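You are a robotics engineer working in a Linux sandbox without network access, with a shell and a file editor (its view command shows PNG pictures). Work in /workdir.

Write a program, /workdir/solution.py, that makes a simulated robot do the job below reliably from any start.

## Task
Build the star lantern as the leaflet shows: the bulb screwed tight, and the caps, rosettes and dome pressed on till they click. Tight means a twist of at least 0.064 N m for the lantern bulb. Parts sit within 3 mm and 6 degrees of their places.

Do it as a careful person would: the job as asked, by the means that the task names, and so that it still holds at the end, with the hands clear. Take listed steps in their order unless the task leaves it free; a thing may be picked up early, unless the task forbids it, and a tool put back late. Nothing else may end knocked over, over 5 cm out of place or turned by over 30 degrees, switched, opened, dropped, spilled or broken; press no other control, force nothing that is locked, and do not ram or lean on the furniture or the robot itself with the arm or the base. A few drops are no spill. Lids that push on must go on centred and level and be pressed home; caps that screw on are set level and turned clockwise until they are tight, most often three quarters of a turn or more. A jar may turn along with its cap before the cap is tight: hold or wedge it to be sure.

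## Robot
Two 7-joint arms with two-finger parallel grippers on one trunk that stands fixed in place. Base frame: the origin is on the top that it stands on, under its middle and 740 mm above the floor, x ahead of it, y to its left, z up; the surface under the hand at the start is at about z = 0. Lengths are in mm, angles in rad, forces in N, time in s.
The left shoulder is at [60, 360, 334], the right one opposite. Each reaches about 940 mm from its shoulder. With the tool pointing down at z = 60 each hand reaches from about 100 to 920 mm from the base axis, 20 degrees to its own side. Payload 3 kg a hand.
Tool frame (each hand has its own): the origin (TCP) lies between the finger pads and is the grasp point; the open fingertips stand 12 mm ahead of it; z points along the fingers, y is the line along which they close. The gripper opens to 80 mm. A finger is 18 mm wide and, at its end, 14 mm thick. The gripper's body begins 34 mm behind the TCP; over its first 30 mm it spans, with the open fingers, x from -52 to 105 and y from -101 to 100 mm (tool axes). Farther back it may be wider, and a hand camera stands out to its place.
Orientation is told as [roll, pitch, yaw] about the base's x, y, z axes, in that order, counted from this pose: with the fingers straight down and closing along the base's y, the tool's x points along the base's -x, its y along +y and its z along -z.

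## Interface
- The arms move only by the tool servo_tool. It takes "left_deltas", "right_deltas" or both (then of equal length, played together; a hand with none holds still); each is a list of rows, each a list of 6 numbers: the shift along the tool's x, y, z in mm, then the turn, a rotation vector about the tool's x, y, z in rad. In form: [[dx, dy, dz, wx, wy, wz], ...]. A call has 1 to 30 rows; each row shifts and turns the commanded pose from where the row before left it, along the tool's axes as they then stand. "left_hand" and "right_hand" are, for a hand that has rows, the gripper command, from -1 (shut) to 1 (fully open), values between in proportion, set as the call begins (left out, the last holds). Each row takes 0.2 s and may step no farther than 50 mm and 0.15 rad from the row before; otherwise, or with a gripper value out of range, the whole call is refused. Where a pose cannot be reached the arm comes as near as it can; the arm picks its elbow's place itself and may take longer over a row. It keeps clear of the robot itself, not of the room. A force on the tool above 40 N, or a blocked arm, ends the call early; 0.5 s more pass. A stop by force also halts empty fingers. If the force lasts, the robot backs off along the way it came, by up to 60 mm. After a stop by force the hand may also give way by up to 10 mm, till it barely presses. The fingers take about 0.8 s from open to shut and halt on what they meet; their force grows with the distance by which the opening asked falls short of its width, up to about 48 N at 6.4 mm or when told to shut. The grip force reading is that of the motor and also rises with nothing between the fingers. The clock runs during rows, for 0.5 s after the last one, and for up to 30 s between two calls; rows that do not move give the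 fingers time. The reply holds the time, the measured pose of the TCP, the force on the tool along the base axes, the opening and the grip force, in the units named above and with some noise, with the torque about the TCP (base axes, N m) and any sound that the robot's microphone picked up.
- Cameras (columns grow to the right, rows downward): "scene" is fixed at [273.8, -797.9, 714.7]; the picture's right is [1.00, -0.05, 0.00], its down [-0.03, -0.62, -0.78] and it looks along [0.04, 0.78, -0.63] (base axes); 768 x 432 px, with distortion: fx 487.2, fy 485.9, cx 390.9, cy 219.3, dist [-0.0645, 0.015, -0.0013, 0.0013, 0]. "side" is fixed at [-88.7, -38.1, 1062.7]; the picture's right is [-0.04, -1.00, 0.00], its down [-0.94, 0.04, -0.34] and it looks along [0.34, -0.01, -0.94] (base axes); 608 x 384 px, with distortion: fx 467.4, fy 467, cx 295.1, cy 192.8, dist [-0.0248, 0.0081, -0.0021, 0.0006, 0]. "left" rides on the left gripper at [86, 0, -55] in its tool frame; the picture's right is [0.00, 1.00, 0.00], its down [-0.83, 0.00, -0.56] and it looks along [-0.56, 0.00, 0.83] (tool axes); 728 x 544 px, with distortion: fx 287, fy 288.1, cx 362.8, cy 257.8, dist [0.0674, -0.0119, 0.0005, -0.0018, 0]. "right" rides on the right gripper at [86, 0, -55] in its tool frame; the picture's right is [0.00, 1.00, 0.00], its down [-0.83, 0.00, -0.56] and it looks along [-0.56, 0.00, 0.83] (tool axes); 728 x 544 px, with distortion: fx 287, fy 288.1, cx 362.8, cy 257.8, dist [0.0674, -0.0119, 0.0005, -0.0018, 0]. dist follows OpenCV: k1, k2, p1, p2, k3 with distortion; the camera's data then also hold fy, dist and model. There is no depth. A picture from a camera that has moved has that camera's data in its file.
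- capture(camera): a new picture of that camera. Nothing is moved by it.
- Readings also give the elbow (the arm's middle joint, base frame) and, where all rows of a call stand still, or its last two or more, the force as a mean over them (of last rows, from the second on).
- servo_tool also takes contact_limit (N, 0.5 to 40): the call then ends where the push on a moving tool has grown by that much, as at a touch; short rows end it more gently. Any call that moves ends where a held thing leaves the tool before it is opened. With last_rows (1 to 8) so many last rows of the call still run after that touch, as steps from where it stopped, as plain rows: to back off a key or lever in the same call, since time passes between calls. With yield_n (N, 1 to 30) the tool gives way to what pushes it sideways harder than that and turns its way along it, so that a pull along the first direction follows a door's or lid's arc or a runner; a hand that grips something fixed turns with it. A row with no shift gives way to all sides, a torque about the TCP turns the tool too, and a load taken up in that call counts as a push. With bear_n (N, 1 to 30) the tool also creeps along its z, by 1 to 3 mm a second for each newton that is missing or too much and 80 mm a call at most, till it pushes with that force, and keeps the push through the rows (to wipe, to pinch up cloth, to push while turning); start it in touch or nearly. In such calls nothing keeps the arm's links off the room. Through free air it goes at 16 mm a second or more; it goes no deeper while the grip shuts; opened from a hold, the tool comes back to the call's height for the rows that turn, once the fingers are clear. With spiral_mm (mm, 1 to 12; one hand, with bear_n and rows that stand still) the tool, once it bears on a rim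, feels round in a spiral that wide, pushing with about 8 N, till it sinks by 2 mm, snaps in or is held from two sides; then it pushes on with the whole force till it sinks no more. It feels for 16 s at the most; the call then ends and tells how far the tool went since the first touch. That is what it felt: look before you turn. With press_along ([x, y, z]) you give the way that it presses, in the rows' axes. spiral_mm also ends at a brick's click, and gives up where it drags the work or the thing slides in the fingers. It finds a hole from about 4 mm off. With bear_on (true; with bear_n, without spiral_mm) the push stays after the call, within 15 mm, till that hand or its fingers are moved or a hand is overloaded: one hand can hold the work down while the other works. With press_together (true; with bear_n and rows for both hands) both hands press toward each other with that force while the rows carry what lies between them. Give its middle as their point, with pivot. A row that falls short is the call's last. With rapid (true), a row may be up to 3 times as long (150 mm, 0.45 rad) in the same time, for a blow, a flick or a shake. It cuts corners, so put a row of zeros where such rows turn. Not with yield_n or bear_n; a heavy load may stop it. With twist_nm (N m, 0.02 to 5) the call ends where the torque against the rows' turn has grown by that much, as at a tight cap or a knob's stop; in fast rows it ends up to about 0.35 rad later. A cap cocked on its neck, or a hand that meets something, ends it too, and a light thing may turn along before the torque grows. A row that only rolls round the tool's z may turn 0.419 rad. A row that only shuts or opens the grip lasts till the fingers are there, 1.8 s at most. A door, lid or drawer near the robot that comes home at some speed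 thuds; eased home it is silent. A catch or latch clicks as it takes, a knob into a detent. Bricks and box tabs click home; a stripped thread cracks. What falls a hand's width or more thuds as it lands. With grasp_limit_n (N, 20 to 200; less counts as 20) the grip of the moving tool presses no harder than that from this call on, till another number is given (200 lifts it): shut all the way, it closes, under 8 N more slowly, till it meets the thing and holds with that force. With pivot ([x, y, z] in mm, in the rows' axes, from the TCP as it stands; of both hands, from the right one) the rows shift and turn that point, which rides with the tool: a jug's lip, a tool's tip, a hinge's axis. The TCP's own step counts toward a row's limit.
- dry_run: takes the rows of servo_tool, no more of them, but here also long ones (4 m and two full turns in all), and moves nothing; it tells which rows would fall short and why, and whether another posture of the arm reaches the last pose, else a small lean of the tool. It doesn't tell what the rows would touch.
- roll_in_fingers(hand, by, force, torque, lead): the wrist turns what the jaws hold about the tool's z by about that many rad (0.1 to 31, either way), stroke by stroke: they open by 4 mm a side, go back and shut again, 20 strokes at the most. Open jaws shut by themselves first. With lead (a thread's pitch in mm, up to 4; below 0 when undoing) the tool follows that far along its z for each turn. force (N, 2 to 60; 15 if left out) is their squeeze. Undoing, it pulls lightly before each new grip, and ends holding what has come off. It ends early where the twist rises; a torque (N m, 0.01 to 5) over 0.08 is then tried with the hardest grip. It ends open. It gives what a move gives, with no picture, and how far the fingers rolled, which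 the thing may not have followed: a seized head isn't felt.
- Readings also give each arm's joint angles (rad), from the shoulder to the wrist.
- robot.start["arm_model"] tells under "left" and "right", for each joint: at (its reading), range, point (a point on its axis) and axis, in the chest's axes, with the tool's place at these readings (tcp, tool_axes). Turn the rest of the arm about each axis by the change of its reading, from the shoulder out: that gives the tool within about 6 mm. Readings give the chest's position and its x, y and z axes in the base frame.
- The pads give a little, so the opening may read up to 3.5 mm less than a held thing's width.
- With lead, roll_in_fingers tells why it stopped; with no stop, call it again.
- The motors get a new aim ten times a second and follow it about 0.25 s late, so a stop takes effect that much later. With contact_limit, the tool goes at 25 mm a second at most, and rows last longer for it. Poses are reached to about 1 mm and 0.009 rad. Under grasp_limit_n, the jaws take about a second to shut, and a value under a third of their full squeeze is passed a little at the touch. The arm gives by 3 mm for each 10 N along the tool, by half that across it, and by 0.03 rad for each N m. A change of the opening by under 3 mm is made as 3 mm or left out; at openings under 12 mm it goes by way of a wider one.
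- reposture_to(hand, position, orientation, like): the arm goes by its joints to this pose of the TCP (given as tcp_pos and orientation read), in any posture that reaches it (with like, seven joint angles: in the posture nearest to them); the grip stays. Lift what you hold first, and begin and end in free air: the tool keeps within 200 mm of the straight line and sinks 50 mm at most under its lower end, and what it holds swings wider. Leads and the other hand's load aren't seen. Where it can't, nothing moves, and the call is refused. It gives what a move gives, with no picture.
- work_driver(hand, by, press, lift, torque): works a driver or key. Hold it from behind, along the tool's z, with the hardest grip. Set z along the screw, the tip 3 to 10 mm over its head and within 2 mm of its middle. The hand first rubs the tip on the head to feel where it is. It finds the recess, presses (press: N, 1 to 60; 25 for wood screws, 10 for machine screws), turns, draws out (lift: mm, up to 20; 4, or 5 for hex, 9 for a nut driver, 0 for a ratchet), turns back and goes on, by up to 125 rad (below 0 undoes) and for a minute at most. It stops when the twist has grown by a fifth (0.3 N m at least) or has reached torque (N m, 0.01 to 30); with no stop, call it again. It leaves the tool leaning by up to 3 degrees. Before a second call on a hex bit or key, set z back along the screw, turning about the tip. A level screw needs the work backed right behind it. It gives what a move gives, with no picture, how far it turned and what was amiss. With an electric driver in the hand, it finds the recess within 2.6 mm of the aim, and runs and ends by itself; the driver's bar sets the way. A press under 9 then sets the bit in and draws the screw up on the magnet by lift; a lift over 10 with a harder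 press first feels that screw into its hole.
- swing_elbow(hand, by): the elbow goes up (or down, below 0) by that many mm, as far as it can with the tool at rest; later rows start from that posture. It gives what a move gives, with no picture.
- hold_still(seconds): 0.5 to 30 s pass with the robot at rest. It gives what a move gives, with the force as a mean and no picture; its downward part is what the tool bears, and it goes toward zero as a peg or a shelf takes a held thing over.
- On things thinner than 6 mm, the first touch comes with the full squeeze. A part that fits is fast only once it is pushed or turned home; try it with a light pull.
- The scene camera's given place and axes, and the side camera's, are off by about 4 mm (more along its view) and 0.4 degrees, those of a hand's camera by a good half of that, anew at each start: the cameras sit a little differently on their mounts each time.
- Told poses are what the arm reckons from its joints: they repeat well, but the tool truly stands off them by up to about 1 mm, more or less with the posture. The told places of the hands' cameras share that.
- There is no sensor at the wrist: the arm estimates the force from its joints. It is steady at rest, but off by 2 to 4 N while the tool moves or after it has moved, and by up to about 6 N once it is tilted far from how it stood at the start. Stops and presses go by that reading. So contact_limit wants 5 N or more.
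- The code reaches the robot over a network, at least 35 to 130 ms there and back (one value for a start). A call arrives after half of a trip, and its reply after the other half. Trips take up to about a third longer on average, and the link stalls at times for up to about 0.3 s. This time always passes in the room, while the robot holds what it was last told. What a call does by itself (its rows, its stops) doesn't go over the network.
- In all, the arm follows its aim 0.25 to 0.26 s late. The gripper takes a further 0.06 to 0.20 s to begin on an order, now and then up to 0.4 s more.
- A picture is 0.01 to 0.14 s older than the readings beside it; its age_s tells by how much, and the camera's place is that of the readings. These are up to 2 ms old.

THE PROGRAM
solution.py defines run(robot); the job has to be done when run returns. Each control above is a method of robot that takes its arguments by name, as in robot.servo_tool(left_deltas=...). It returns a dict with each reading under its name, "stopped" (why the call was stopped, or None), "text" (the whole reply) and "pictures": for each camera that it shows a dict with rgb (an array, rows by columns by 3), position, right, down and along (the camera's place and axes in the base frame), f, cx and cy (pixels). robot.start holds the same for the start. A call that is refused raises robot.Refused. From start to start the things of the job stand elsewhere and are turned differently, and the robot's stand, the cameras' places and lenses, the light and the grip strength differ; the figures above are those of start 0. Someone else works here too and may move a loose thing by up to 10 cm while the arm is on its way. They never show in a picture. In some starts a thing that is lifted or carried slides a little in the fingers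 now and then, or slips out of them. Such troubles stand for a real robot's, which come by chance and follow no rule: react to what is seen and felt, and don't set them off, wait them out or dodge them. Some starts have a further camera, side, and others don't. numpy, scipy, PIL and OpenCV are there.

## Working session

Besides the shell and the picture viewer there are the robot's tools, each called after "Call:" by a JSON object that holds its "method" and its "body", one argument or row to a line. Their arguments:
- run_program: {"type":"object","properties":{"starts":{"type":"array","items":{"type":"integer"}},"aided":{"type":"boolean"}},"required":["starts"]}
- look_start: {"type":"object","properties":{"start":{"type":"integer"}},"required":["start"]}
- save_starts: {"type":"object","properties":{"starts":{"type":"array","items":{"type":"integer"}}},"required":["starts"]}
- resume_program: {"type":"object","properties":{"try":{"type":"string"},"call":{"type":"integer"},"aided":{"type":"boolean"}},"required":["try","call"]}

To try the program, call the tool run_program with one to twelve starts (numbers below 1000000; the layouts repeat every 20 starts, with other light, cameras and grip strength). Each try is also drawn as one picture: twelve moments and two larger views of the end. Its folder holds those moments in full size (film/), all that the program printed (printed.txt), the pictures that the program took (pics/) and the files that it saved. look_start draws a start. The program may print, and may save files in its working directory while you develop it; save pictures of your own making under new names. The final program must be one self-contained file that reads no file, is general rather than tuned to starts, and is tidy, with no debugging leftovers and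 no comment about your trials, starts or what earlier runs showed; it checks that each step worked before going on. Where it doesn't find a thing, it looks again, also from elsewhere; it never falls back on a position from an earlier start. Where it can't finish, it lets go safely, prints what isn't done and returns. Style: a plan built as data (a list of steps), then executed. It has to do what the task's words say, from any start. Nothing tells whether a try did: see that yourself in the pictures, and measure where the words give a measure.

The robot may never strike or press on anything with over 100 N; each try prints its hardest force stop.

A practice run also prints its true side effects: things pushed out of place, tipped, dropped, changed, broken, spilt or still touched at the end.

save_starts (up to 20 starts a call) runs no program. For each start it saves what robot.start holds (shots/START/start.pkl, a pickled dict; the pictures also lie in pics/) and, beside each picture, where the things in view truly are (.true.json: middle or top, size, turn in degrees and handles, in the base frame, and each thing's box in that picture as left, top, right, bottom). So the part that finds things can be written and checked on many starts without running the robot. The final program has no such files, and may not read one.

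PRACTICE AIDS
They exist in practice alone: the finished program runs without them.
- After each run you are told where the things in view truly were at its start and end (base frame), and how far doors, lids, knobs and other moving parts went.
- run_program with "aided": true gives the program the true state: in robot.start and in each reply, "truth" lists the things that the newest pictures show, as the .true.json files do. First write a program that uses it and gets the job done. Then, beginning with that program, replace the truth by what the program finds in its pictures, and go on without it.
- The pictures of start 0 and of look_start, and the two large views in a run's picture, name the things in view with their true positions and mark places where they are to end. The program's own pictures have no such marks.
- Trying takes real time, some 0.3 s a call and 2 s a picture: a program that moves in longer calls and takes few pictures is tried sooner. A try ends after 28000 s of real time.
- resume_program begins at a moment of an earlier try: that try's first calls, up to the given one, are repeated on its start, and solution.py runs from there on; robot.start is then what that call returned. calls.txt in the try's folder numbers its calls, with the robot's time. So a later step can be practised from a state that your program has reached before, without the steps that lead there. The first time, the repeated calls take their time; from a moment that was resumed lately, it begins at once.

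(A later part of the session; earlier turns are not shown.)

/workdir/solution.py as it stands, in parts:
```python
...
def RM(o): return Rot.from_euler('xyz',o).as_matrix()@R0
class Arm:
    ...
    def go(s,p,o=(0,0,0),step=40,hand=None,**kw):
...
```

View /workdir/tmp/a.png

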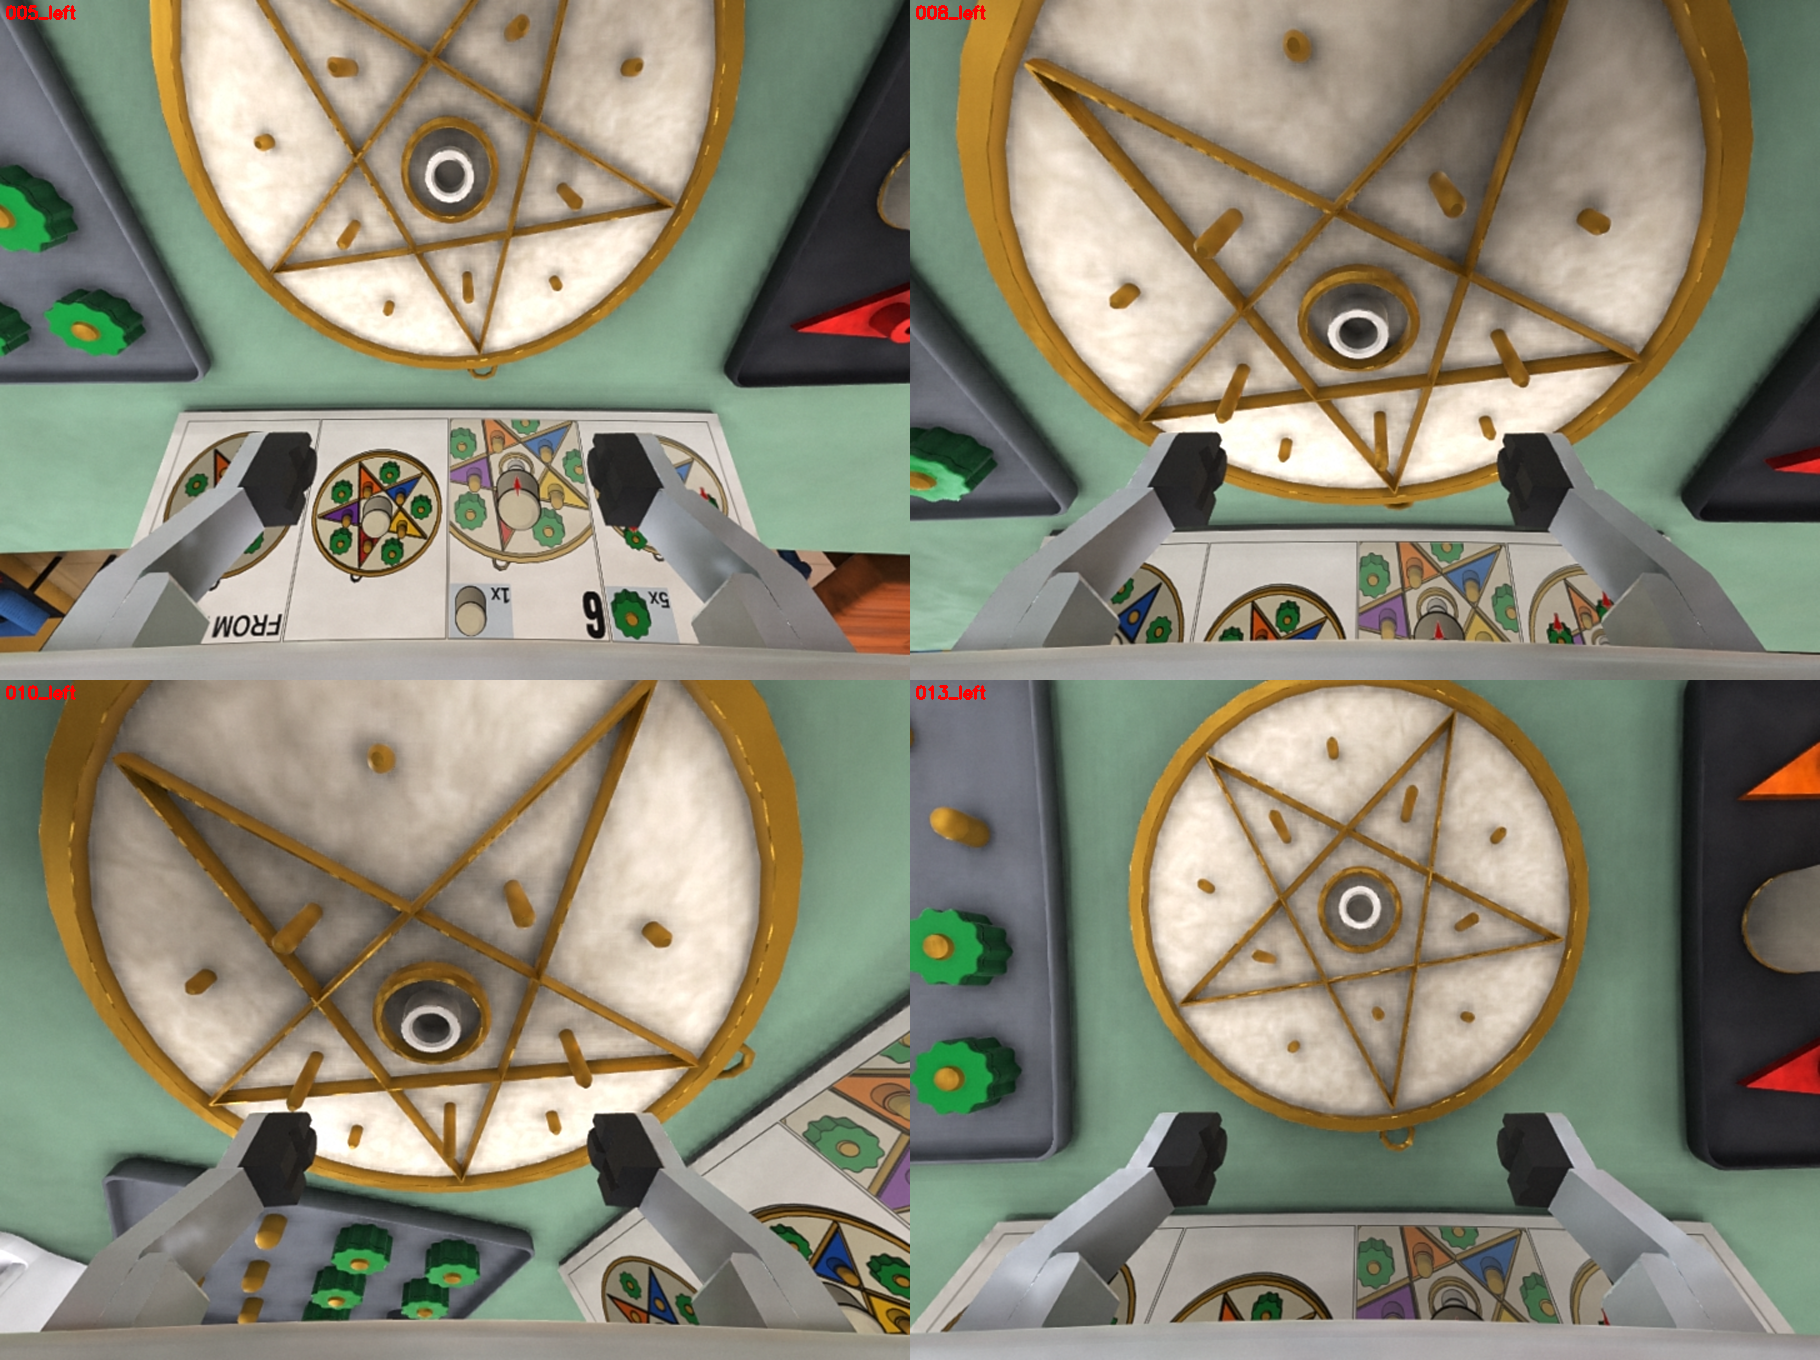

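View /workdir/tmp/b.png

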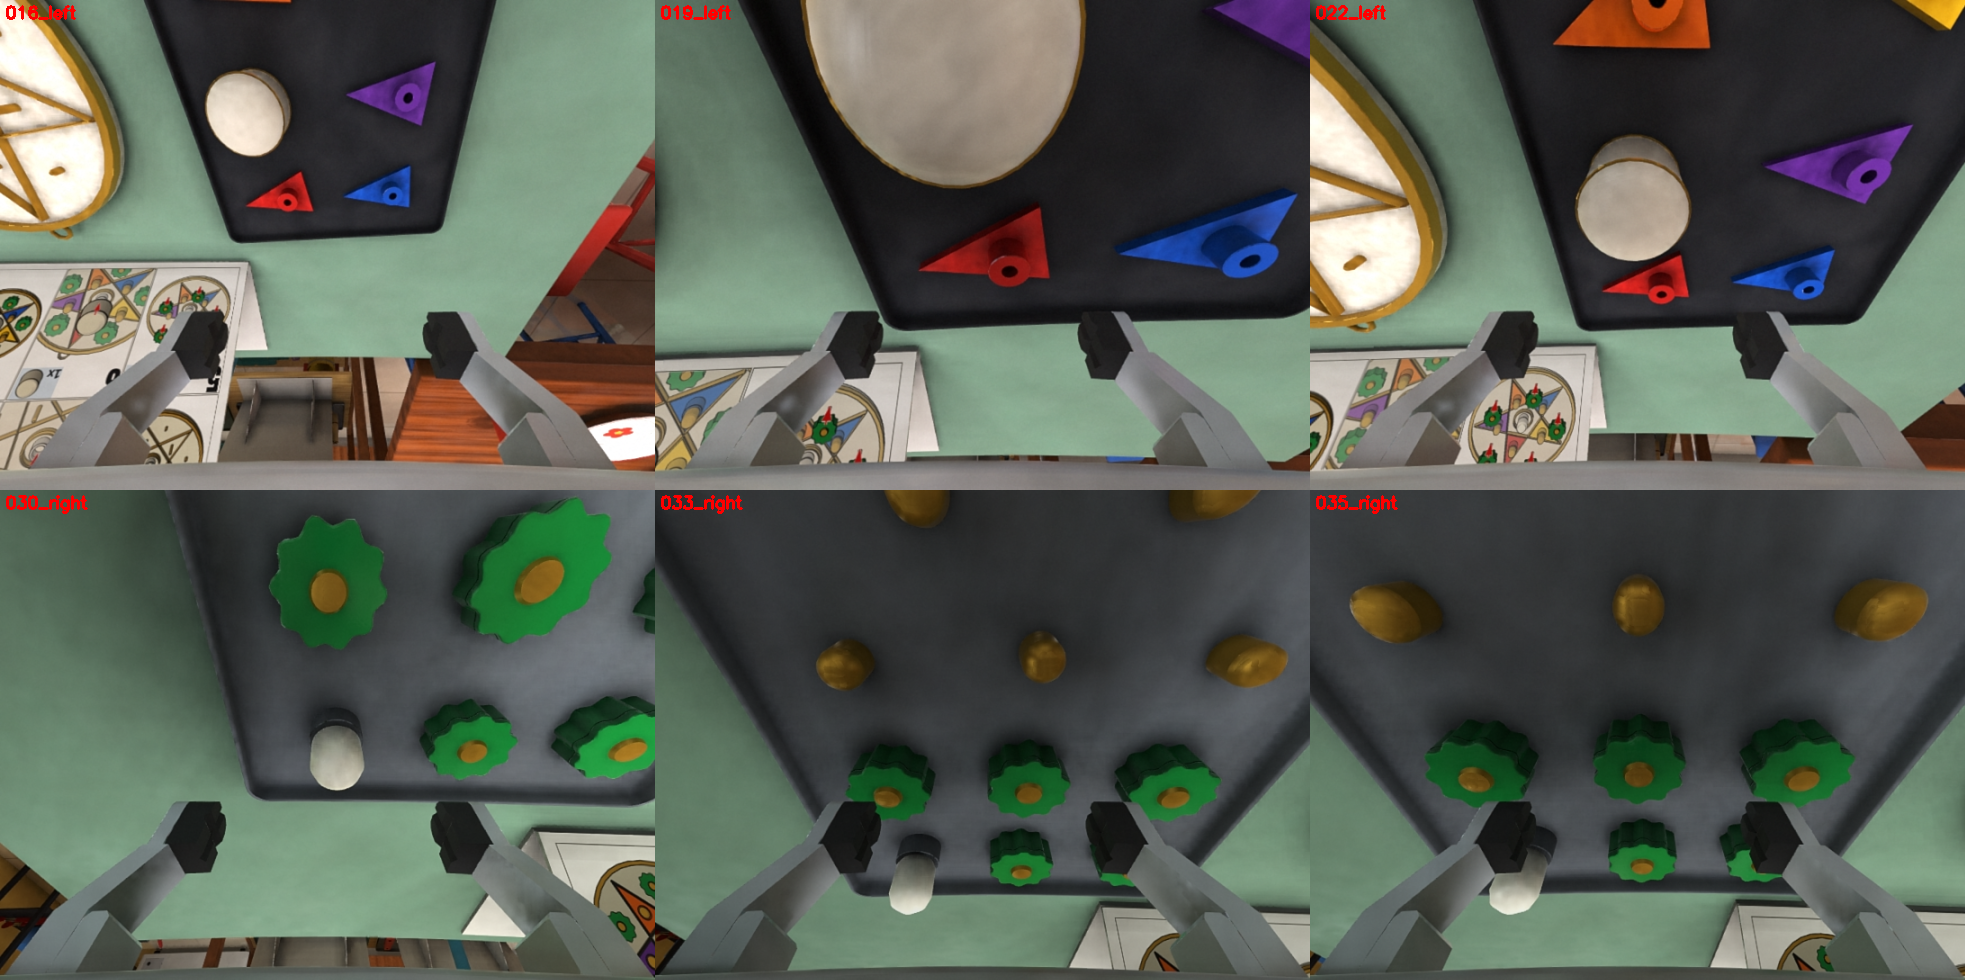

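```bash
cd /workdir; cp solution.py tmp/explore1.py; python3 - <<'E'
s=open('solution.py').read()
s=s[:s.index('def run')]
s+='''
def rows_to(p0,R0_,p,R,n=None):
    d=np.array(p)-p0; w=Rot.from_matrix(R0_.T@R).as_rotvec()
    return [[float(x) for x in list(R0_.T@d)+list(w)]]
def run(robot):
    L=Arm(robot,'left');R=Arm(robot,'right')
    L.go([L.p[0],L.p[1],350]); L.go([350,150,250])
    R.go([400,-400,300])
    for p,y in (([186,384,20],0),([186,384,20],1.57),([186,384,20],-1.57),([186,384,20],3.0),([186,384,20],-3.0),([204,275,20],1.57),([204,275,20],-1.57),([204,275,20],2.5),([185,-300,20],0),([185,-300,20],-1.2)):
        r=robot.dry_run(left_deltas=rows_to(L.p,L.R,p,RM((0,0,y))))
        print(p,y,{k:v for k,v in r.items() if k not in('text','truth','pictures')},r['text'])
    L.go([400,400,300])
    for p,y in (([186,384,20],0),([186,384,20],1.57),([235,516,20],1.57),([185,-300,20],0),([185,-300,20],1.57),([185,-300,20],-1.57),([185,-300,20],3),([185,-300,20],-3)):
        r=robot.dry_run(right_deltas=rows_to(R.p,R.R,p,RM((0,0,y))))
        print(p,y,r['text'])
'''
open('solution.py','w').write(s)
E
```

```text
(no output)
```

Call:
{"method": "run_program", "body": {
  "starts": [0],
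  "aided": true
}}

```text
start 0: the program ran to its end; ended at 9 s after 22 calls; force stops 0; side effects: none; picture: runs/003_start0/film.png
truly, at the start (base frame, mm): lantern frame middle [285.0, 33.0, 22.0], turned -80.0 degrees; red star point middle [368.0, 286.0, 14.0], turned -76.0 degrees; yellow star point middle [186.0, 384.0, 14.0], turned -94.0 degrees; blue star point middle [359.0, 391.0, 14.0], turned -81.0 degrees; orange star point middle [204.0, 275.0, 14.0], turned -72.0 degrees; purple star point middle [272.0, 390.0, 14.0], turned -91.0 degrees; brass cap middle [235.0, -185.0, 13.0], turned -90.0 degrees; brass cap middle [185.0, -220.0, 13.0], turned -90.0 degrees; brass cap middle [232.0, -260.0, 13.0], turned -90.0 degrees; brass cap middle [185.0, -300.0, 13.0], turned -90.0 degrees; brass cap middle [235.0, -335.0, 13.0], turned -90.0 degrees; green rosette middle [370.0, -188.0, 14.0], turned -90.0 degrees; green rosette middle [372.0, -258.0, 14.0], turned -73.0 degrees; green rosette middle [300.0, -190.0, 14.0], turned -56.0 degrees; green rosette middle [298.0, -260.0, 14.0], turned -39.0 degrees; green rosette middle [300.0, -330.0, 14.0], turned -22.0 degrees
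truly, at the end (base frame, mm): lantern frame middle [285.0, 33.0, 22.0], turned -80.0 degrees; red star point middle [368.0, 286.0, 14.0], turned -76.0 degrees; yellow star point middle [186.0, 384.0, 14.0], turned -94.0 degrees; blue star point middle [359.0, 391.0, 14.0], turned -81.0 degrees; orange star point middle [204.0, 275.0, 14.0], turned -72.0 degrees; purple star point middle [272.0, 390.0, 14.0], turned -91.0 degrees; brass cap middle [235.0, -185.0, 13.0], turned -90.0 degrees; brass cap middle [185.0, -220.0, 13.0], turned -90.0 degrees; brass cap middle [232.0, -260.0, 13.0], turned -90.0 degrees; brass cap middle [185.0, -300.0, 13.0], turned -90.0 degrees; brass cap middle [235.0, -335.0, 13.0], turned -90.0 degrees; green rosette middle [370.0, -188.0, 14.0], turned -90.0 degrees; green rosette middle [372.0, -258.0, 14.0], turned -73.0 degrees; green rosette middle [300.0, -190.0, 14.0], turned -56.0 degrees; green rosette middle [298.0, -260.0, 14.0], turned -39.0 degrees; green rosette middle [300.0, -330.0, 14.0], turned -22.0 degrees
ulder); short by 142.0 mm and 1.169 rad; another posture of the arm reaches the last pose)
[185, -300, 20] 0 {'stopped': None, 'left hand would fall short': "row 1 (row 1: the arm would meet the robot's body; short by 59.0 mm and 0.0 rad; no clear posture reaches the last pose from here)"} left hand would fall short: row 1 (row 1: the arm would meet the robot's body; short by 59.0 mm and 0.0 rad; no clear posture reaches the last pose from here)
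[185, -300, 20] -1.2 {'stopped': None, 'left hand would fall short': "row 1 (row 1: the arm would meet the robot's body; short by 92.0 mm and 0.209 rad; no clear posture reaches the last pose from here)"} left hand would fall short: row 1 (row 1: the arm would meet the robot's body; short by 92.0 mm and 0.209 rad; no clear posture reaches the last pose from here)
left [400, 400, 300] (0, 0, 0) -> [400.2 400.  300.1] [-0.002, 0.0, -0.003] None [] 7.5
[186, 384, 20] 0 right hand would fall short: row 1 (row 1: the arm would meet the robot's body; short by 140.0 mm and 0.0 rad; no clear posture reaches the last pose from here)
[186, 384, 20] 1.57 right hand would fall short: row 1 (row 1: the arm would meet the robot's body; short by 155.0 mm and 0.279 rad; no clear posture reaches the last pose from here)
[235, 516, 20] 1.57 right hand would fall short: row 1 (row 1: the arm is stretched; short by 105.0 mm and 0.175 rad; no clear posture reaches the last pose from here)
[185, -300, 20] 0 right hand would fall short: row 1 (row 1: the arm would meet the robot's body; short by 232.0 mm and 0.0 rad; no clear posture reaches the last pose from here)
[185, -300, 20] 1.57 right hand would fall short: row 1 (row 1: the arm would meet the robot's body; short by 232.0 mm and 0.995 rad; no clear posture reaches the last pose from here)
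[185, -300, 20] -1.57 right hand would fall short: row 1 (row 1: the arm would meet the robot's body; short by 232.0 mm and 0.995 rad; no clear posture reaches the last pose from here)
[185, -300, 20] 3 right hand would fall short: row 1 (row 1: the arm would meet the robot's body; short by 229.0 mm and 1.868 rad; no clear posture reaches the last pose from here; it does with the tool turned by [-0.314, 0.419, 0.0] rad about the base axes)
[185, -300, 20] -3 right hand would fall short: row 1 (row 1: the arm would meet the robot's body; short by 231.0 mm and 1.885 rad; no clear posture reaches the last pose from here; it does with the tool turned by [-0.419, 0.314, 0.0] rad about the base axes)
```

```bash
cd /workdir; sed 's/{.*}//' runs/003_start0/printed.txt | cut -c1-330
```

```text
left [np.float64(590.1), np.float64(119.2), 350] (0, 0, 0) -> [589.5 119.1 349.8] [0.0, 0.0, 0.0] None [] 1.0
left [350, 150, 250] (0, 0, 0) -> [350.6 150.  250. ] [-0.002, -0.003, 0.002] None [] 3.1
right [400, -400, 300] (0, 0, 0) -> [ 399.6 -400.1  299.3] [-0.002, -0.002, 0.0] None [] 4.3
[186, 384, 20] 0  left hand would fall short: row 1 (row 1: joint 4 at its end (1 is at the shoulder); short by 225.0 mm and 0.0 rad; no clear posture reaches the last pose from here)
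[186, 384, 20] 1.57  left hand would fall short: row 1 (row 1: joint 2, 4 at its end (1 is at the shoulder); short by 223.0 mm and 0.942 rad; no clear posture reaches the last pose from here)
[186, 384, 20] -1.57  left hand would fall short: row 1 (row 1: joint 2, 4 at its end (1 is at the shoulder); short by 223.0 mm and 0.942 rad; no clear posture reaches the last pose from here)
[186, 384, 20] 3.0  left hand would fall short: row 1 (row 1: joint 2, 4 at its end (1 is at the shoulder); short by 222.0 mm and 1.798 rad; no clear posture reaches the last pose from here; it does with the tool turned by [-0.314, 0.419, 0.0] rad about the base axes)
[186, 384, 20] -3.0  left hand would fall short: row 1 (row 1: joint 2, 4 at its end (1 is at the shoulder); short by 223.0 mm and 1.798 rad; no clear posture reaches the last pose from here; it does with the tool turned by [-0.07, 0.524, 0.0] rad about the base axes)
[204, 275, 20] 1.57  left hand would fall short: row 1 (row 1: joint 4 at its end (1 is at the shoulder); short by 143.0 mm and 0.75 rad; no clear posture reaches the last pose from here; it does with the tool turned by [0.0, 0.524, 0.0] rad about the base axes)
[204, 275, 20] -1.57  left hand would fall short: row 1 (row 1: joint 4 at its end (1 is at the shoulder); short by 143.0 mm and 0.75 rad; no clear posture reaches the last pose from here; it does with the tool turned by [0.0, 0.524, 0.0] rad about the base axes)
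[204, 275, 20] 2.5  left hand would fall short: row 1 (row 1: joint 4 at its end (1 is at the shoulder); short by 142.0 mm and 1.169 rad; another posture of the arm reaches the last pose)
[185, -300, 20] 0  left hand would fall short: row 1 (row 1: the arm would meet the robot's body; short by 59.0 mm and 0.0 rad; no clear posture reaches the last pose from here)
[185, -300, 20] -1.2  left hand would fall short: row 1 (row 1: the arm would meet the robot's body; short by 92.0 mm and 0.209 rad; no clear posture reaches the last pose from here)
left [400, 400, 300] (0, 0, 0) -> [400.2 400.  300.1] [-0.002, 0.0, -0.003] None [] 7.5
[186, 384, 20] 0 right hand would fall short: row 1 (row 1: the arm would meet the robot's body; short by 140.0 mm and 0.0 rad; no clear posture reaches the last pose from here)
[186, 384, 20] 1.57 right hand would fall short: row 1 (row 1: the arm would meet the robot's body; short by 155.0 mm and 0.279 rad; no clear posture reaches the last pose from here)
[235, 516, 20] 1.57 right hand would fall short: row 1 (row 1: the arm is stretched; short by 105.0 mm and 0.175 rad; no clear posture reaches the last pose from here)
[185, -300, 20] 0 right hand would fall short: row 1 (row 1: the arm would meet the robot's body; short by 232.0 mm and 0.0 rad; no clear posture reaches the last pose from here)
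[185, -300, 20] 1.57 right hand would fall short: row 1 (row 1: the arm would meet the robot's body; short by 232.0 mm and 0.995 rad; no clear posture reaches the last pose from here)
[185, -300, 20] -1.57 right hand would fall short: row 1 (row 1: the arm would meet the robot's body; short by 232.0 mm and 0.995 rad; no clear posture reaches the last pose from here)
[185, -300, 20] 3 right hand would fall short: row 1 (row 1: the arm would meet the robot's body; short by 229.0 mm and 1.868 rad; no clear posture reaches the last pose from here; it does with the tool turned by [-0.314, 0.419, 0.0] rad about the base axes)
[185, -300, 20] -3 right hand would fall short: row 1 (row 1: the arm would meet the robot's body; short by 231.0 mm and 1.885 rad; no clear posture reaches the last pose from here; it does with the tool turned by [-0.419, 0.314, 0.0] rad about the base axes)
```

```bash
cd /workdir; cat > tmp/vis.py <<'E'
import numpy as np, cv2, json, pickle
from scipy.optimize import least_squares
from scipy.spatial.transform import Rotation as Rot
class Cam:
    def __init__(s,d,rgb=None):
        s.p=np.array(d['position'],float); s.R=np.array([d['right'],d['down'],d['along']],float).T
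        u,_,vt=np.linalg.svd(s.R); s.R=u@vt
        s.K=np.array([[d['f'],0,d['cx']],[0,d.get('fy',d['f']),d['cy']],[0,0,1]]); s.d=np.array(d.get('dist',[0]*5),float)
        s.rgb=d.get('rgb',rgb)
    def proj(s,P):
        q=(np.atleast_2d(P)-s.p)@s.R; x=q[:,0]/q[:,2];y=q[:,1]/q[:,2]; r=x*x+y*y
        k1,k2,p1,p2,k3=s.d; g=1+r*(k1+r*(k2+r*k3))
        return np.c_[(x*g+2*p1*x*y+p2*(r+2*x*x))*s.K[0,0]+s.K[0,2],(y*g+p1*(r+2*y*y)+2*p2*x*y)*s.K[1,1]+s.K[1,2]]
    def ray(s,uv):
        n=cv2.undistortPointsIter(np.array(uv,float).reshape(-1,1,2),s.K,s.d,None,None,(3,50,1e-9)).reshape(-1,2)
        return np.c_[n,np.ones(len(n))]@s.R.T
    def plane(s,uv,z):
        d=s.ray(uv); return s.p+d*((z-s.p[2])/d[:,2])[:,None]
def load(path):
    return Cam(json.load(open(path+'.json')),cv2.imread(path+'.png')[...,::-1].copy())
def tri(obs):
    A=np.zeros((3,3));b=np.zeros(3)
    for c,uv in obs:
        d=c.ray([uv])[0];d/=np.linalg.norm(d);M=np.eye(3)-np.outer(d,d);A+=M;b+=M@c.p
    P=np.linalg.solve(A,b); return P,[np.round(c.proj(P)[0]-uv,1) for c,uv in obs]
def crop(c,x0,y0,x1,y1,k,lines=(),grid=True,gain=1.0):
    im=cv2.resize(c.rgb[y0:y1,x0:x1,::-1],None,fx=k,fy=k,interpolation=cv2.INTER_CUBIC)
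    if gain!=1: im=(255*np.clip(im/255.*gain,0,1)).astype(np.uint8)
    for P,col in lines:
        uv=(c.proj(P)-[x0,y0]+.5)*k-.5
        if np.abs(uv).max()<1e5: cv2.polylines(im,[np.round(uv*16).astype(np.int32)],False,col,1,cv2.LINE_AA,4)
    if grid:
        for x in range((x0//20+1)*20,x1,20): cv2.putText(im,str(x),(int((x-x0+.5)*k)-10,22),0,.4,(0,255,255)); cv2.line(im,(int((x-x0+.5)*k),0),(int((x-x0+.5)*k),8),(0,255,255))
        for y in range((y0//20+1)*20,y1,20): cv2.putText(im,str(y),(10,int((y-y0+.5)*k)+4),0,.4,(0,255,255)); cv2.line(im,(0,int((y-y0+.5)*k)),(8,int((y-y0+.5)*k)),(0,255,255))
    return im
def circ(x,y,z,r,n=48):
    a=np.linspace(0,2*np.pi,n+1); return np.c_[x+r*np.cos(a),y+r*np.sin(a),np.full(n+1,z)]
E
cd tmp; python3 - <<'E'
from vis import *
P='../runs/002_start0/pics/'
a,b,c,d=[load(P+n+'_left') for n in('005','008','010','013')]
def A(x,y): return (a,np.array([x,y])/1.25-.1)
def B(x,y): return (b,np.array([x-910,y])/1.25-.1)
def C(x,y): return (c,np.array([x,y-680])/1.25-.1)
def D(x,y): return (d,np.array([x-910,y-680])/1.25-.1)
S,e=tri([A(449,174),B(1358,333),C(431,1028),D(1359,907)]);print(S,e)
for n,o in dict(tip0=[A(480,350),B(1395,490),C(700,1065),D(1392,1105)],tip1=[A(672,205),B(1640,358),C(652,690),D(1560,938)],tip4=[A(274,271),B(1142,418),C(461,1180),D(1184,1002)],
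 t0=[A(468,299),B(1383,470),C(585,1082),D(1379,1016)],t1=[A(577,204),B(1523,380),C(526,917),D(1474,918)],t4=[A(343,243),B(1222,415),D(1257,956)],t3=[A(335,67),B(1205,247),C(295,1103),D(1274,816)],
 s0=[A(558,286),B(1489,433),C(664,938),D(1470,1018)],s4=[A(387,311),B(1284,456),C(555,1127),D(1293,1048)],s3=[A(261,143),B(1118,300),C(354,1141),D(1202,884)]).items():
    p,e=tri(o); v=p-S; print(n,p.round(1),np.hypot(*v[:2]).round(1),np.degrees(np.arctan2(v[1],v[0])).round(1),np.abs(e).max())
cv2.imwrite('a.png',crop(b,200,120,520,400,5))
E
```

```text
[278.36617686  30.3385131   25.74122436] [array([-0.7,  0. ]), array([ 0.2, -0.3]), array([ 2.6, -0.3]), array([-0.3, -1.6])]
tip0 [388.1  49.5  21.1] 111.4 9.9 1.6
tip1 [294.6 140.6  21.2] 111.5 81.6 6.4
tip4 [329.7 -67.   21.1] 110.0 -62.2 2.1
t0 [335.3  40.2  43.2] 57.8 9.8 5.3
t1 [287.1  87.3  41.6] 57.7 81.2 5.3
t4 [306.7 -20.7  39.5] 58.4 -61.0 1.5
t3 [239.  -10.6  40.6] 56.8 -133.9 2.9
s0 [338.6  91.6  22.6] 85.9 45.5 4.5
s4 [355.1  -7.   22.9] 85.3 -26.0 3.3
s3 [266.7 -54.   22. ] 85.1 -97.9 2.1
```

View /workdir/tmp/a.png

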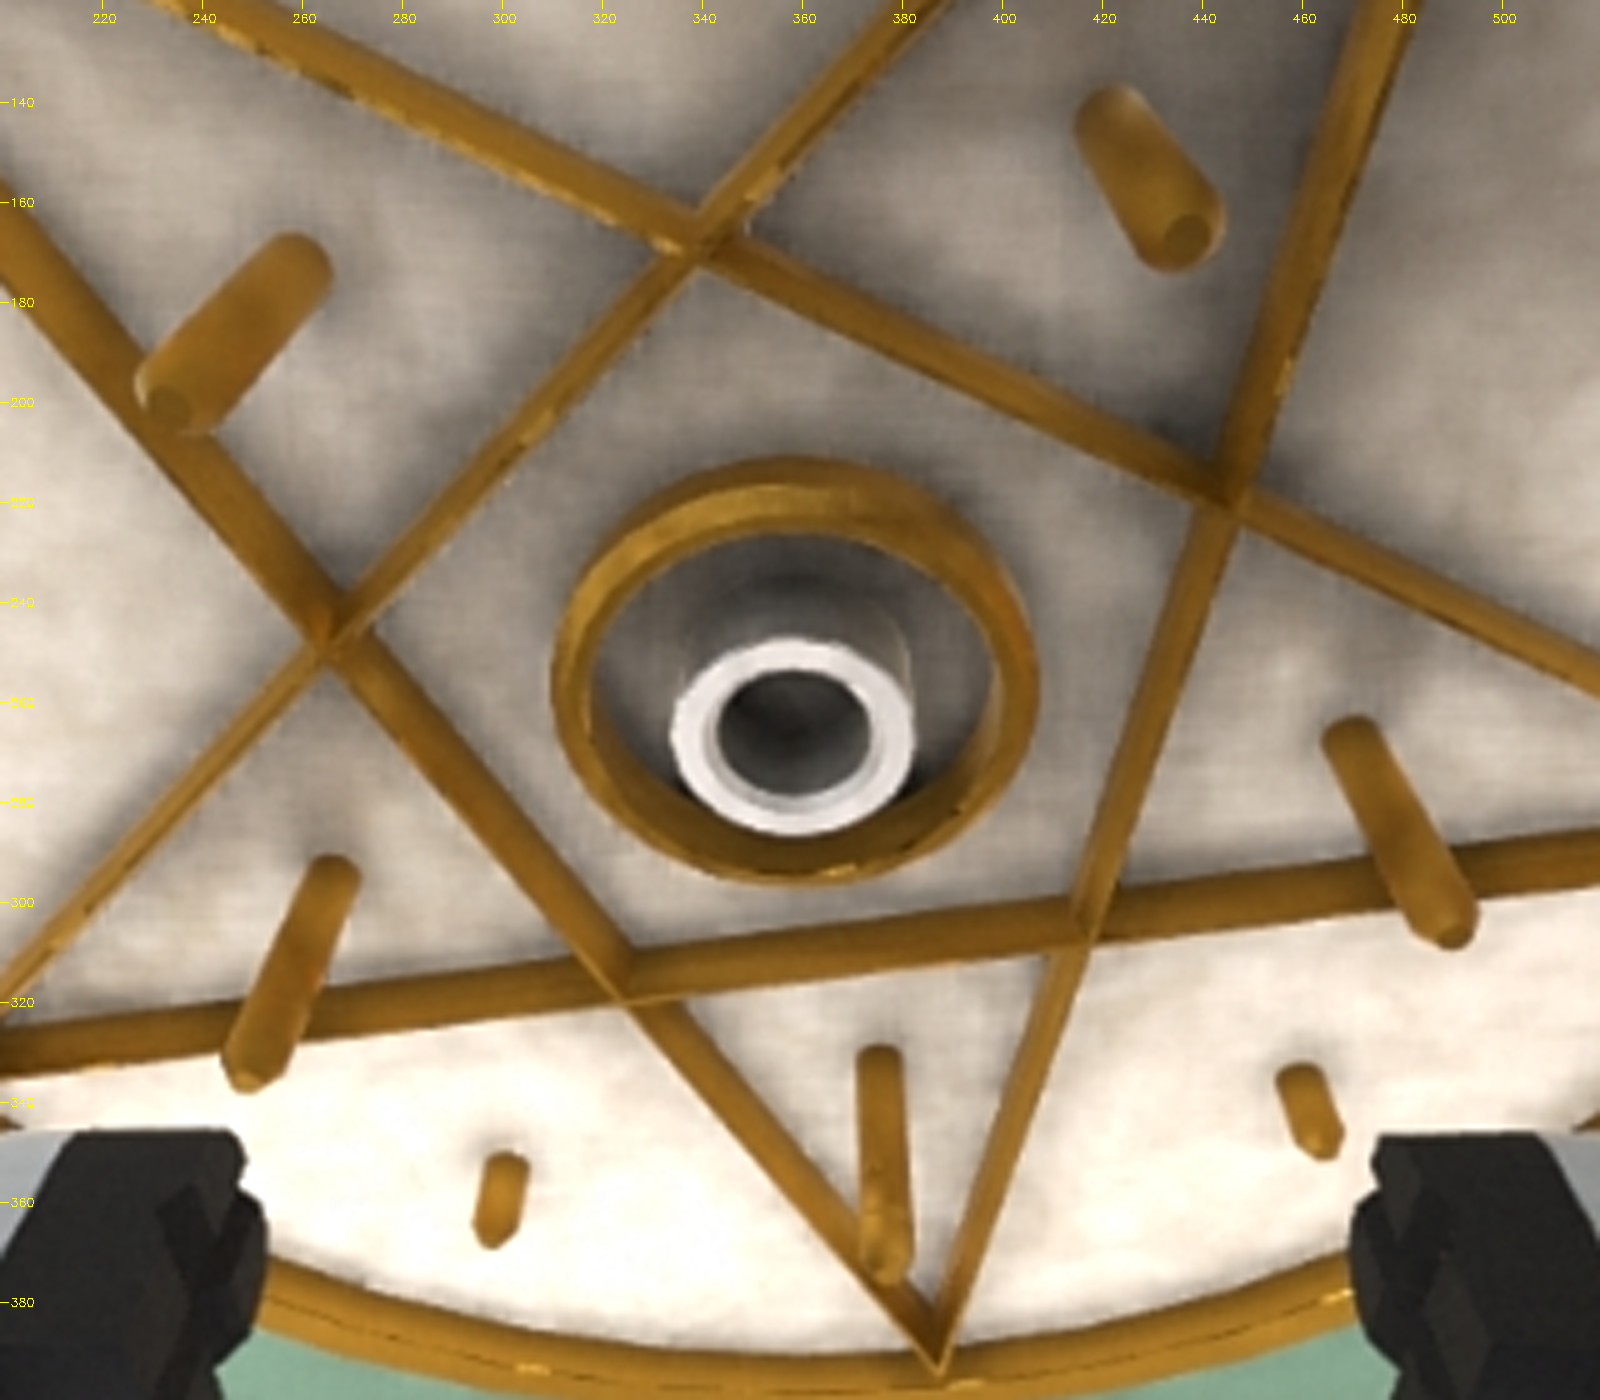

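```bash
cd /workdir; python3 - <<'E'
import json,numpy as np
for s in range(20):
    t=json.load(open(f'shots/{s}/pics/000_scene.true.json'))['things']
    out=[]
    for x in t[1:]:
        c=np.array(x['centre'][:2])
        if 'star' in x['name']:
            a=np.radians(x['yaw']); c=c-14*np.array([np.cos(a),np.sin(a)])
        b=np.array([60,360*np.sign(c[1])]); v=c-b
        d=np.hypot(*v)
        if d<262: out.append(f"{x['name'][:3]}:{d:.0f}@{np.degrees(np.arctan2(v[1],v[0])):.0f}")
    print(s,' '.join(out))
E
cd tmp; python3 - <<'E'
from vis import *
ims=[]
for s,c,side in ((2,'side','right'),(3,'side','right'),(7,'side','right'),(9,'scene','right'),(7,'scene','right'),(19,'scene','right')):
    cam=load(f'../shots/{s}/pics/000_{c}'); st=pickle.load(open(f'../shots/{s}/start.pkl','rb'))
    p=np.array(st[side+'_tcp_pos']); u=cam.proj(p+[-20,0,80])[0].astype(int)
    L=[(p+np.array([[-105,y,34],[52,y,34],[52,y,64],[-105,y,64],[-105,y,34]]),(0,0,255)) for y in (0,)]
    L.append((p+np.array([[0,0,-12],[0,0,200]]),(0,255,0)))
    im=crop(cam,max(u[0]-100,0),max(u[1]-100,0),u[0]+100,u[1]+100,3,L,False)
    ims.append(cv2.copyMakeBorder(im,0,600-im.shape[0],0,600-im.shape[1],0))
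cv2.imwrite('a.png',np.vstack([np.hstack(ims[:3]),np.hstack(ims[3:])]))
E
```

```text
0 yel:133@17 ora:157@-27 pur:217@12 bra:247@45 bra:188@48 bra:199@30 bra:139@26 bra:177@8 gre:258@23 gre:242@7
1 yel:199@6 ora:201@-25 bra:242@26 bra:182@21 bra:223@8 bra:178@-4 bra:235@-11
2 yel:167@15 ora:176@-23 pur:250@9 bra:261@42 bra:199@43 bra:219@27 bra:160@21 bra:204@7
3 yel:172@8 ora:180@-28 pur:255@3 bra:211@31 bra:155@23 bra:201@10 bra:164@-6 bra:224@-10
4 yel:183@9 ora:196@-24 bra:257@29 bra:197@27 bra:228@13 bra:175@3 bra:226@-6
5 yel:189@13 ora:177@-23 bra:248@38 bra:186@38 bra:209@22 bra:152@14 bra:199@1
6 yel:177@8 ora:189@-27 pur:260@3 bra:247@29 bra:186@28 bra:218@12 bra:166@2 bra:218@-8
7 yel:175@4 ora:209@-28 pur:260@3 bra:254@32 bra:193@32 bra:217@16 bra:162@8 bra:208@-4
8 yel:210@43 ora:159@12 bra:251@67 bra:246@53 bra:184@55 bra:201@37 gre:262@31
9 yel:201@3 ora:215@-28 bra:247@31 bra:187@31 bra:212@15 bra:158@6 bra:206@-6
10 yel:199@4 ora:192@-28 bra:244@30 bra:183@27 bra:216@12 bra:165@1 bra:218@-8
11 yel:151@1 ora:195@-33 pur:237@1 bra:209@30 bra:151@25 bra:193@10 bra:152@-6 bra:210@-11 gre:259@10
12 yel:178@3 ora:211@-28 bra:251@31 bra:191@30 bra:217@14 bra:163@6 bra:212@-6
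13 yel:175@1 ora:213@-30 pur:261@1 bra:242@33 bra:181@32 bra:210@15 bra:157@5 bra:208@-5
14 yel:170@22 ora:177@-15 pur:252@16 bra:258@47 bra:207@32 bra:237@18
15 yel:154@4 ora:189@-32 pur:238@3 bra:227@30 bra:167@26 bra:204@10 bra:158@-3 bra:214@-10
16 yel:167@7 ora:187@-29 pur:252@3 bra:224@39 bra:243@24 bra:185@19 bra:226@6
17 yel:200@5 ora:206@-26 bra:245@33 bra:184@33 bra:209@16 bra:154@7 bra:203@-5
18 yel:176@-5 ora:210@-37 pur:261@-5 bra:249@31 bra:187@31 bra:213@15 bra:158@6 bra:206@-6
19 yel:247@43 ora:171@21 bra:226@46 bra:243@31
```

View /workdir/tmp/a.png

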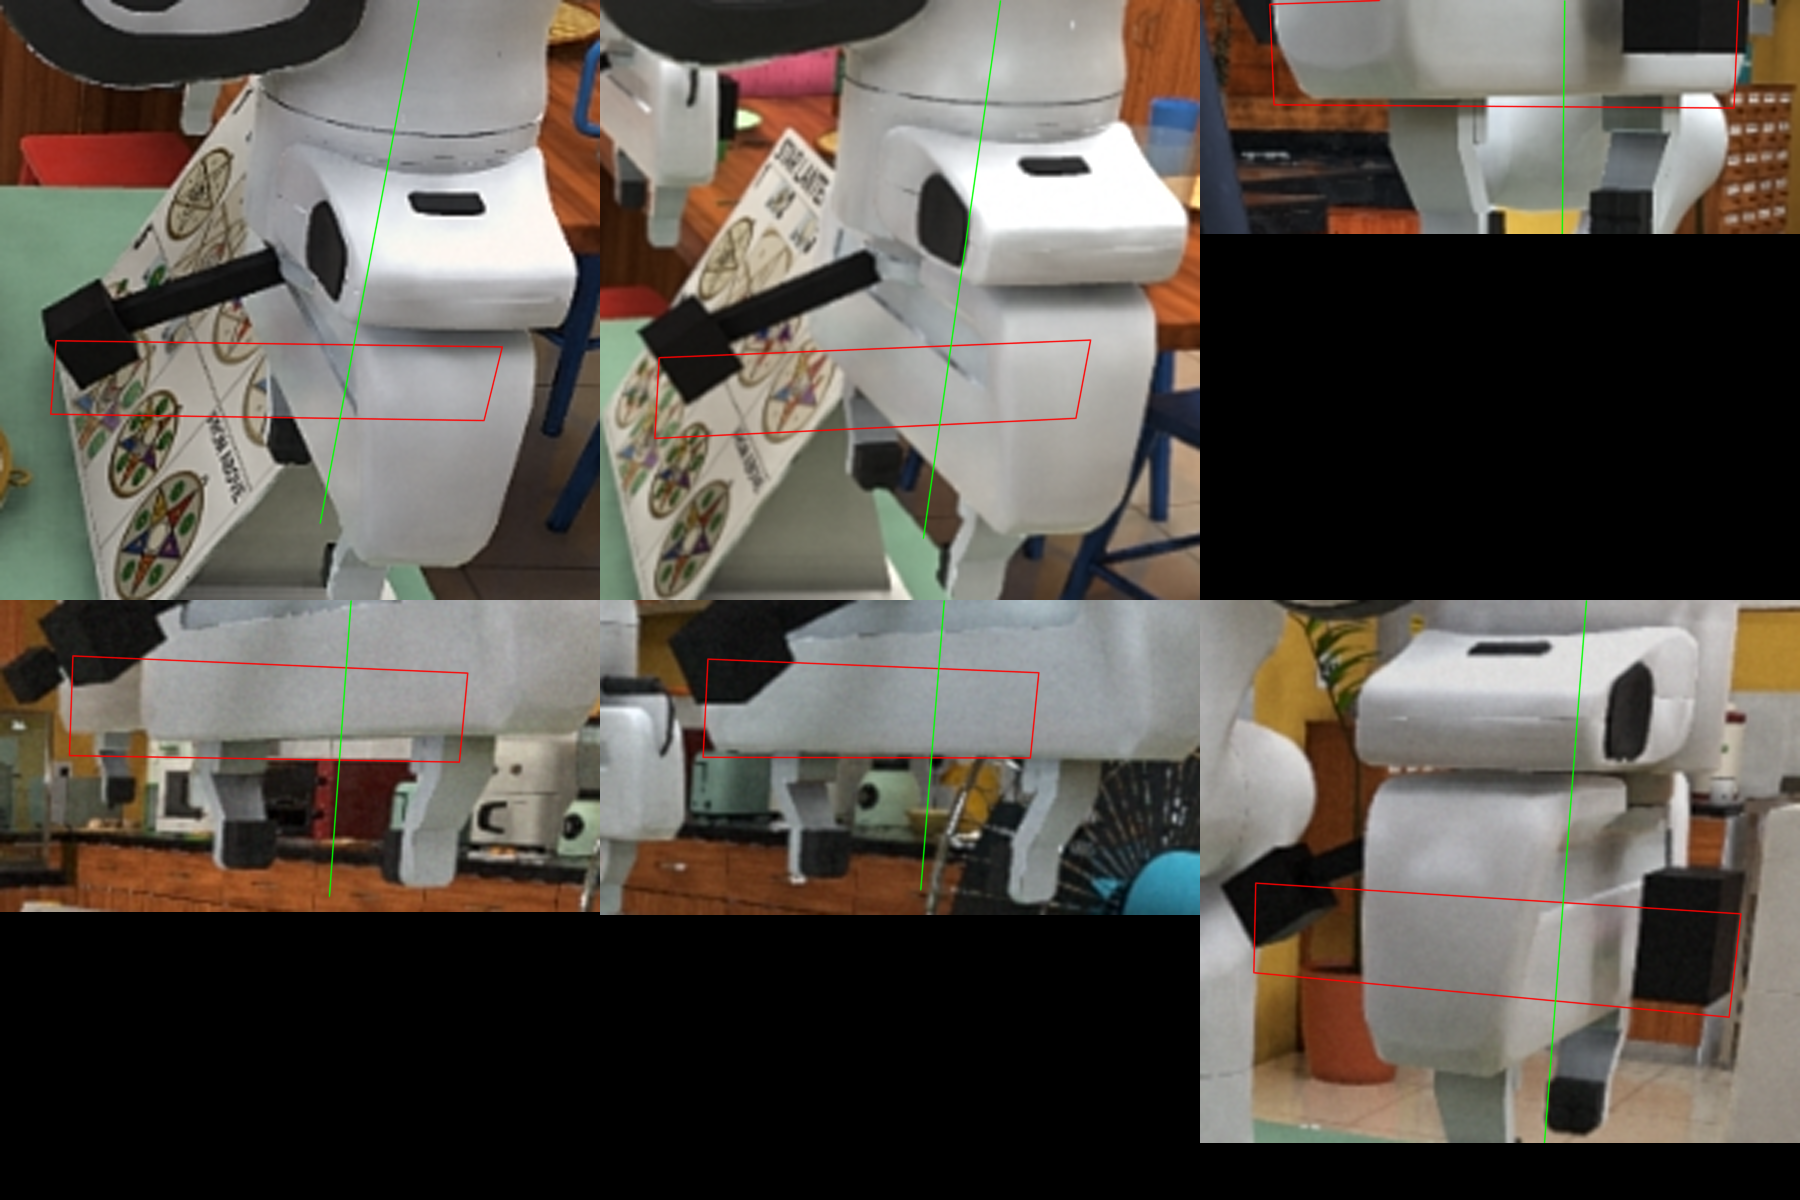

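```bash
cd /workdir; python3 - <<'E'
s=open('solution.py').read()
s=s[:s.index('def run')]
s+='''
def code(t):
    if 'fall short' not in t: return '.'
    c='b' if "robot's body" in t else 'j' if 'joint' in t else 's' if 'stretched' in t else 'x'
    if 'another posture' in t: c=c.upper()
    return c
def path(a,poses):
    rows=[];p,R=a.p,a.R
    for q,Q in poses:
        rows+=rows_to(p,R,q,Q); p,R=np.array(q,float),Q
    return rows
def run(robot):
    L=Arm(robot,'left');R=Arm(robot,'right')
    L.go([L.p[0],L.p[1],350]); L.go([400,360,250])
    R.go([400,-400,300])
    seen=set()
    for az in (0,):
      for psi in (0,30,60,90,135,180):
        print('az',az,'psi',psi,time.time())
        for tilt in (0,10,20,25,30,35,40,45,50):
            line=''
            for r in range(130,275,15):
                a=np.radians(az); Q=RM((0,np.radians(tilt),np.radians(az+psi)))
                p=np.array([60+r*np.cos(a),360+r*np.sin(a),16])
                t=robot.dry_run(left_deltas=path(L,[([400,360,100],Q),(p,Q)]))['text']
                line+=code(t)
                if code(t) not in seen: seen.add(code(t)); print(t)
            print('  tilt',tilt,line)
'''
open('solution.py','w').write(s)
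E
```

```text
(no output)
```

Call:
{"method": "run_program", "body": {
  "starts": [0]
}}

```text
start 0: the program ran to its end; ended at 71 s after 543 calls; force stops 0; side effects: none; picture: runs/004_start0/film.png
truly, at the start (base frame, mm): lantern frame middle [285.0, 33.0, 22.0], turned -80.0 degrees; red star point middle [368.0, 286.0, 14.0], turned -76.0 degrees; yellow star point middle [186.0, 384.0, 14.0], turned -94.0 degrees; blue star point middle [359.0, 391.0, 14.0], turned -81.0 degrees; orange star point middle [204.0, 275.0, 14.0], turned -72.0 degrees; purple star point middle [272.0, 390.0, 14.0], turned -91.0 degrees; brass cap middle [235.0, -185.0, 13.0], turned -90.0 degrees; brass cap middle [185.0, -220.0, 13.0], turned -90.0 degrees; brass cap middle [232.0, -260.0, 13.0], turned -90.0 degrees; brass cap middle [185.0, -300.0, 13.0], turned -90.0 degrees; brass cap middle [235.0, -335.0, 13.0], turned -90.0 degrees; green rosette middle [370.0, -188.0, 14.0], turned -90.0 degrees; green rosette middle [372.0, -258.0, 14.0], turned -73.0 degrees; green rosette middle [300.0, -190.0, 14.0], turned -56.0 degrees; green rosette middle [298.0, -260.0, 14.0], turned -39.0 degrees; green rosette middle [300.0, -330.0, 14.0], turned -22.0 degrees
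truly, at the end (base frame, mm): lantern frame middle [285.0, 33.0, 22.0], turned -80.0 degrees; red star point middle [368.0, 286.0, 14.0], turned -76.0 degrees; yellow star point middle [186.0, 384.0, 14.0], turned -94.0 degrees; blue star point middle [359.0, 391.0, 14.0], turned -81.0 degrees; orange star point middle [204.0, 275.0, 14.0], turned -72.0 degrees; purple star point middle [272.0, 390.0, 14.0], turned -91.0 degrees; brass cap middle [235.0, -185.0, 13.0], turned -90.0 degrees; brass cap middle [185.0, -220.0, 13.0], turned -90.0 degrees; brass cap middle [232.0, -260.0, 13.0], turned -90.0 degrees; brass cap middle [185.0, -300.0, 13.0], turned -90.0 degrees; brass cap middle [235.0, -335.0, 13.0], turned -90.0 degrees; green rosette middle [370.0, -188.0, 14.0], turned -90.0 degrees; green rosette middle [372.0, -258.0, 14.0], turned -73.0 degrees; green rosette middle [300.0, -190.0, 14.0], turned -56.0 degrees; green rosette middle [298.0, -260.0, 14.0], turned -39.0 degrees; green rosette middle [300.0, -330.0, 14.0], turned -22.0 degrees
left [np.float64(590.1), np.float64(119.2), 350] (0, 0, 0) -> [589.9 119.2 350.4] [0.0, -0.002, 0.0] None [] 1.0
left [400, 360, 250] (0, 0, 0) -> [399.8 360.2 250.4] [-0.002, -0.002, 0.0] None [] 3.6
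right [400, -400, 300] (0, 0, 0) -> [ 399.6 -400.2  300.2] [-0.002, -0.002, 0.0] None [] 4.8
az 0 psi 0 1798443110.7380114
left hand would fall short: row 2 (row 2: joint 4 at its end (1 is at the shoulder); short by 112.0 mm and 0.0 rad; no clear posture reaches the last pose from here)
left hand would fall short: row 2 (row 2: the arm would meet the robot's body; short by 73.0 mm and 0.0 rad; no clear posture reaches the last pose from here)
every row is in reach
  tilt 0 jbbbbb....
  tilt 10 jjbbb.....
  tilt 20 bbbb......
  tilt 25 bbj.......
  tilt 30 jbb.......
  tilt 35 bb........
  tilt 40 b.........
  tilt 45 b.........
  tilt 50 ..........
az 0 psi 30 1798443123.3239386
  tilt 0 jbbbb.....
  tilt 10 jjjb......
  tilt 20 jbb.......
  tilt 25 bbb.......
  tilt 30 bb........
  tilt 35 bb........
  tilt 40 b.........
  tilt 45 b.........
  tilt 50 ..........
az 0 psi 60 1798443135.358363
  tilt 0 jbbb......
  tilt 10 jjjb......
  tilt 20 jjj.......
  tilt 25 jjb.......
  tilt 30 bbb.......
  tilt 35 bb........
  tilt 40 bb........
  tilt 45 bb........
  tilt 50 b.........
az 0 psi 90 1798443148.9908488
  tilt 0 jbbbb.....
  tilt 10 jjbbb.....
  tilt 20 jjjbb.....
  tilt 25 jjjbb.....
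  tilt 30 jjjbb.....
  tilt 35 jbbbb.....
  tilt 40 bbbbb.....
  tilt 45 bbbbb.....
  tilt 50 bbbbb.....
az 0 psi 135 1798443168.0818963
  tilt 0 jbbb......
  tilt 10 bbbbb.....
  tilt 20 bbbbbb....
  tilt 25 jjbbbb....
  tilt 30 jjjjbbb...
  tilt 35 jjjjjbb...
  tilt 40 jjbbjbb...
  tilt 45 bbbbbbb...
  tilt 50 bbbbbbbb..
az 0 psi 180 1798443190.6479926
left hand would fall short: row 2 (row 2: the arm would meet the robot's body; short by 143.0 mm and 0.0 rad; another posture of the arm reaches the last pose)
left hand would fall short: row 2 (row 2: joint 4, 7 at its end (1 is at the shoulder); short by 97.0 mm and 0.035 rad; another posture of the arm reaches the last pose)
  tilt 0 bbBBJJJ...
  tilt 10 bbbBB.....
  tilt 20 bbbbbB....
  tilt 25 bbbbbbb...
  tilt 30 bbbbbbbj..
  tilt 35 bbbbbbbjbj
  tilt 40 bbbbbbbbjj
  tilt 45 bbbbbbjjjb
  tilt 50 jjjjjjjjjj
```

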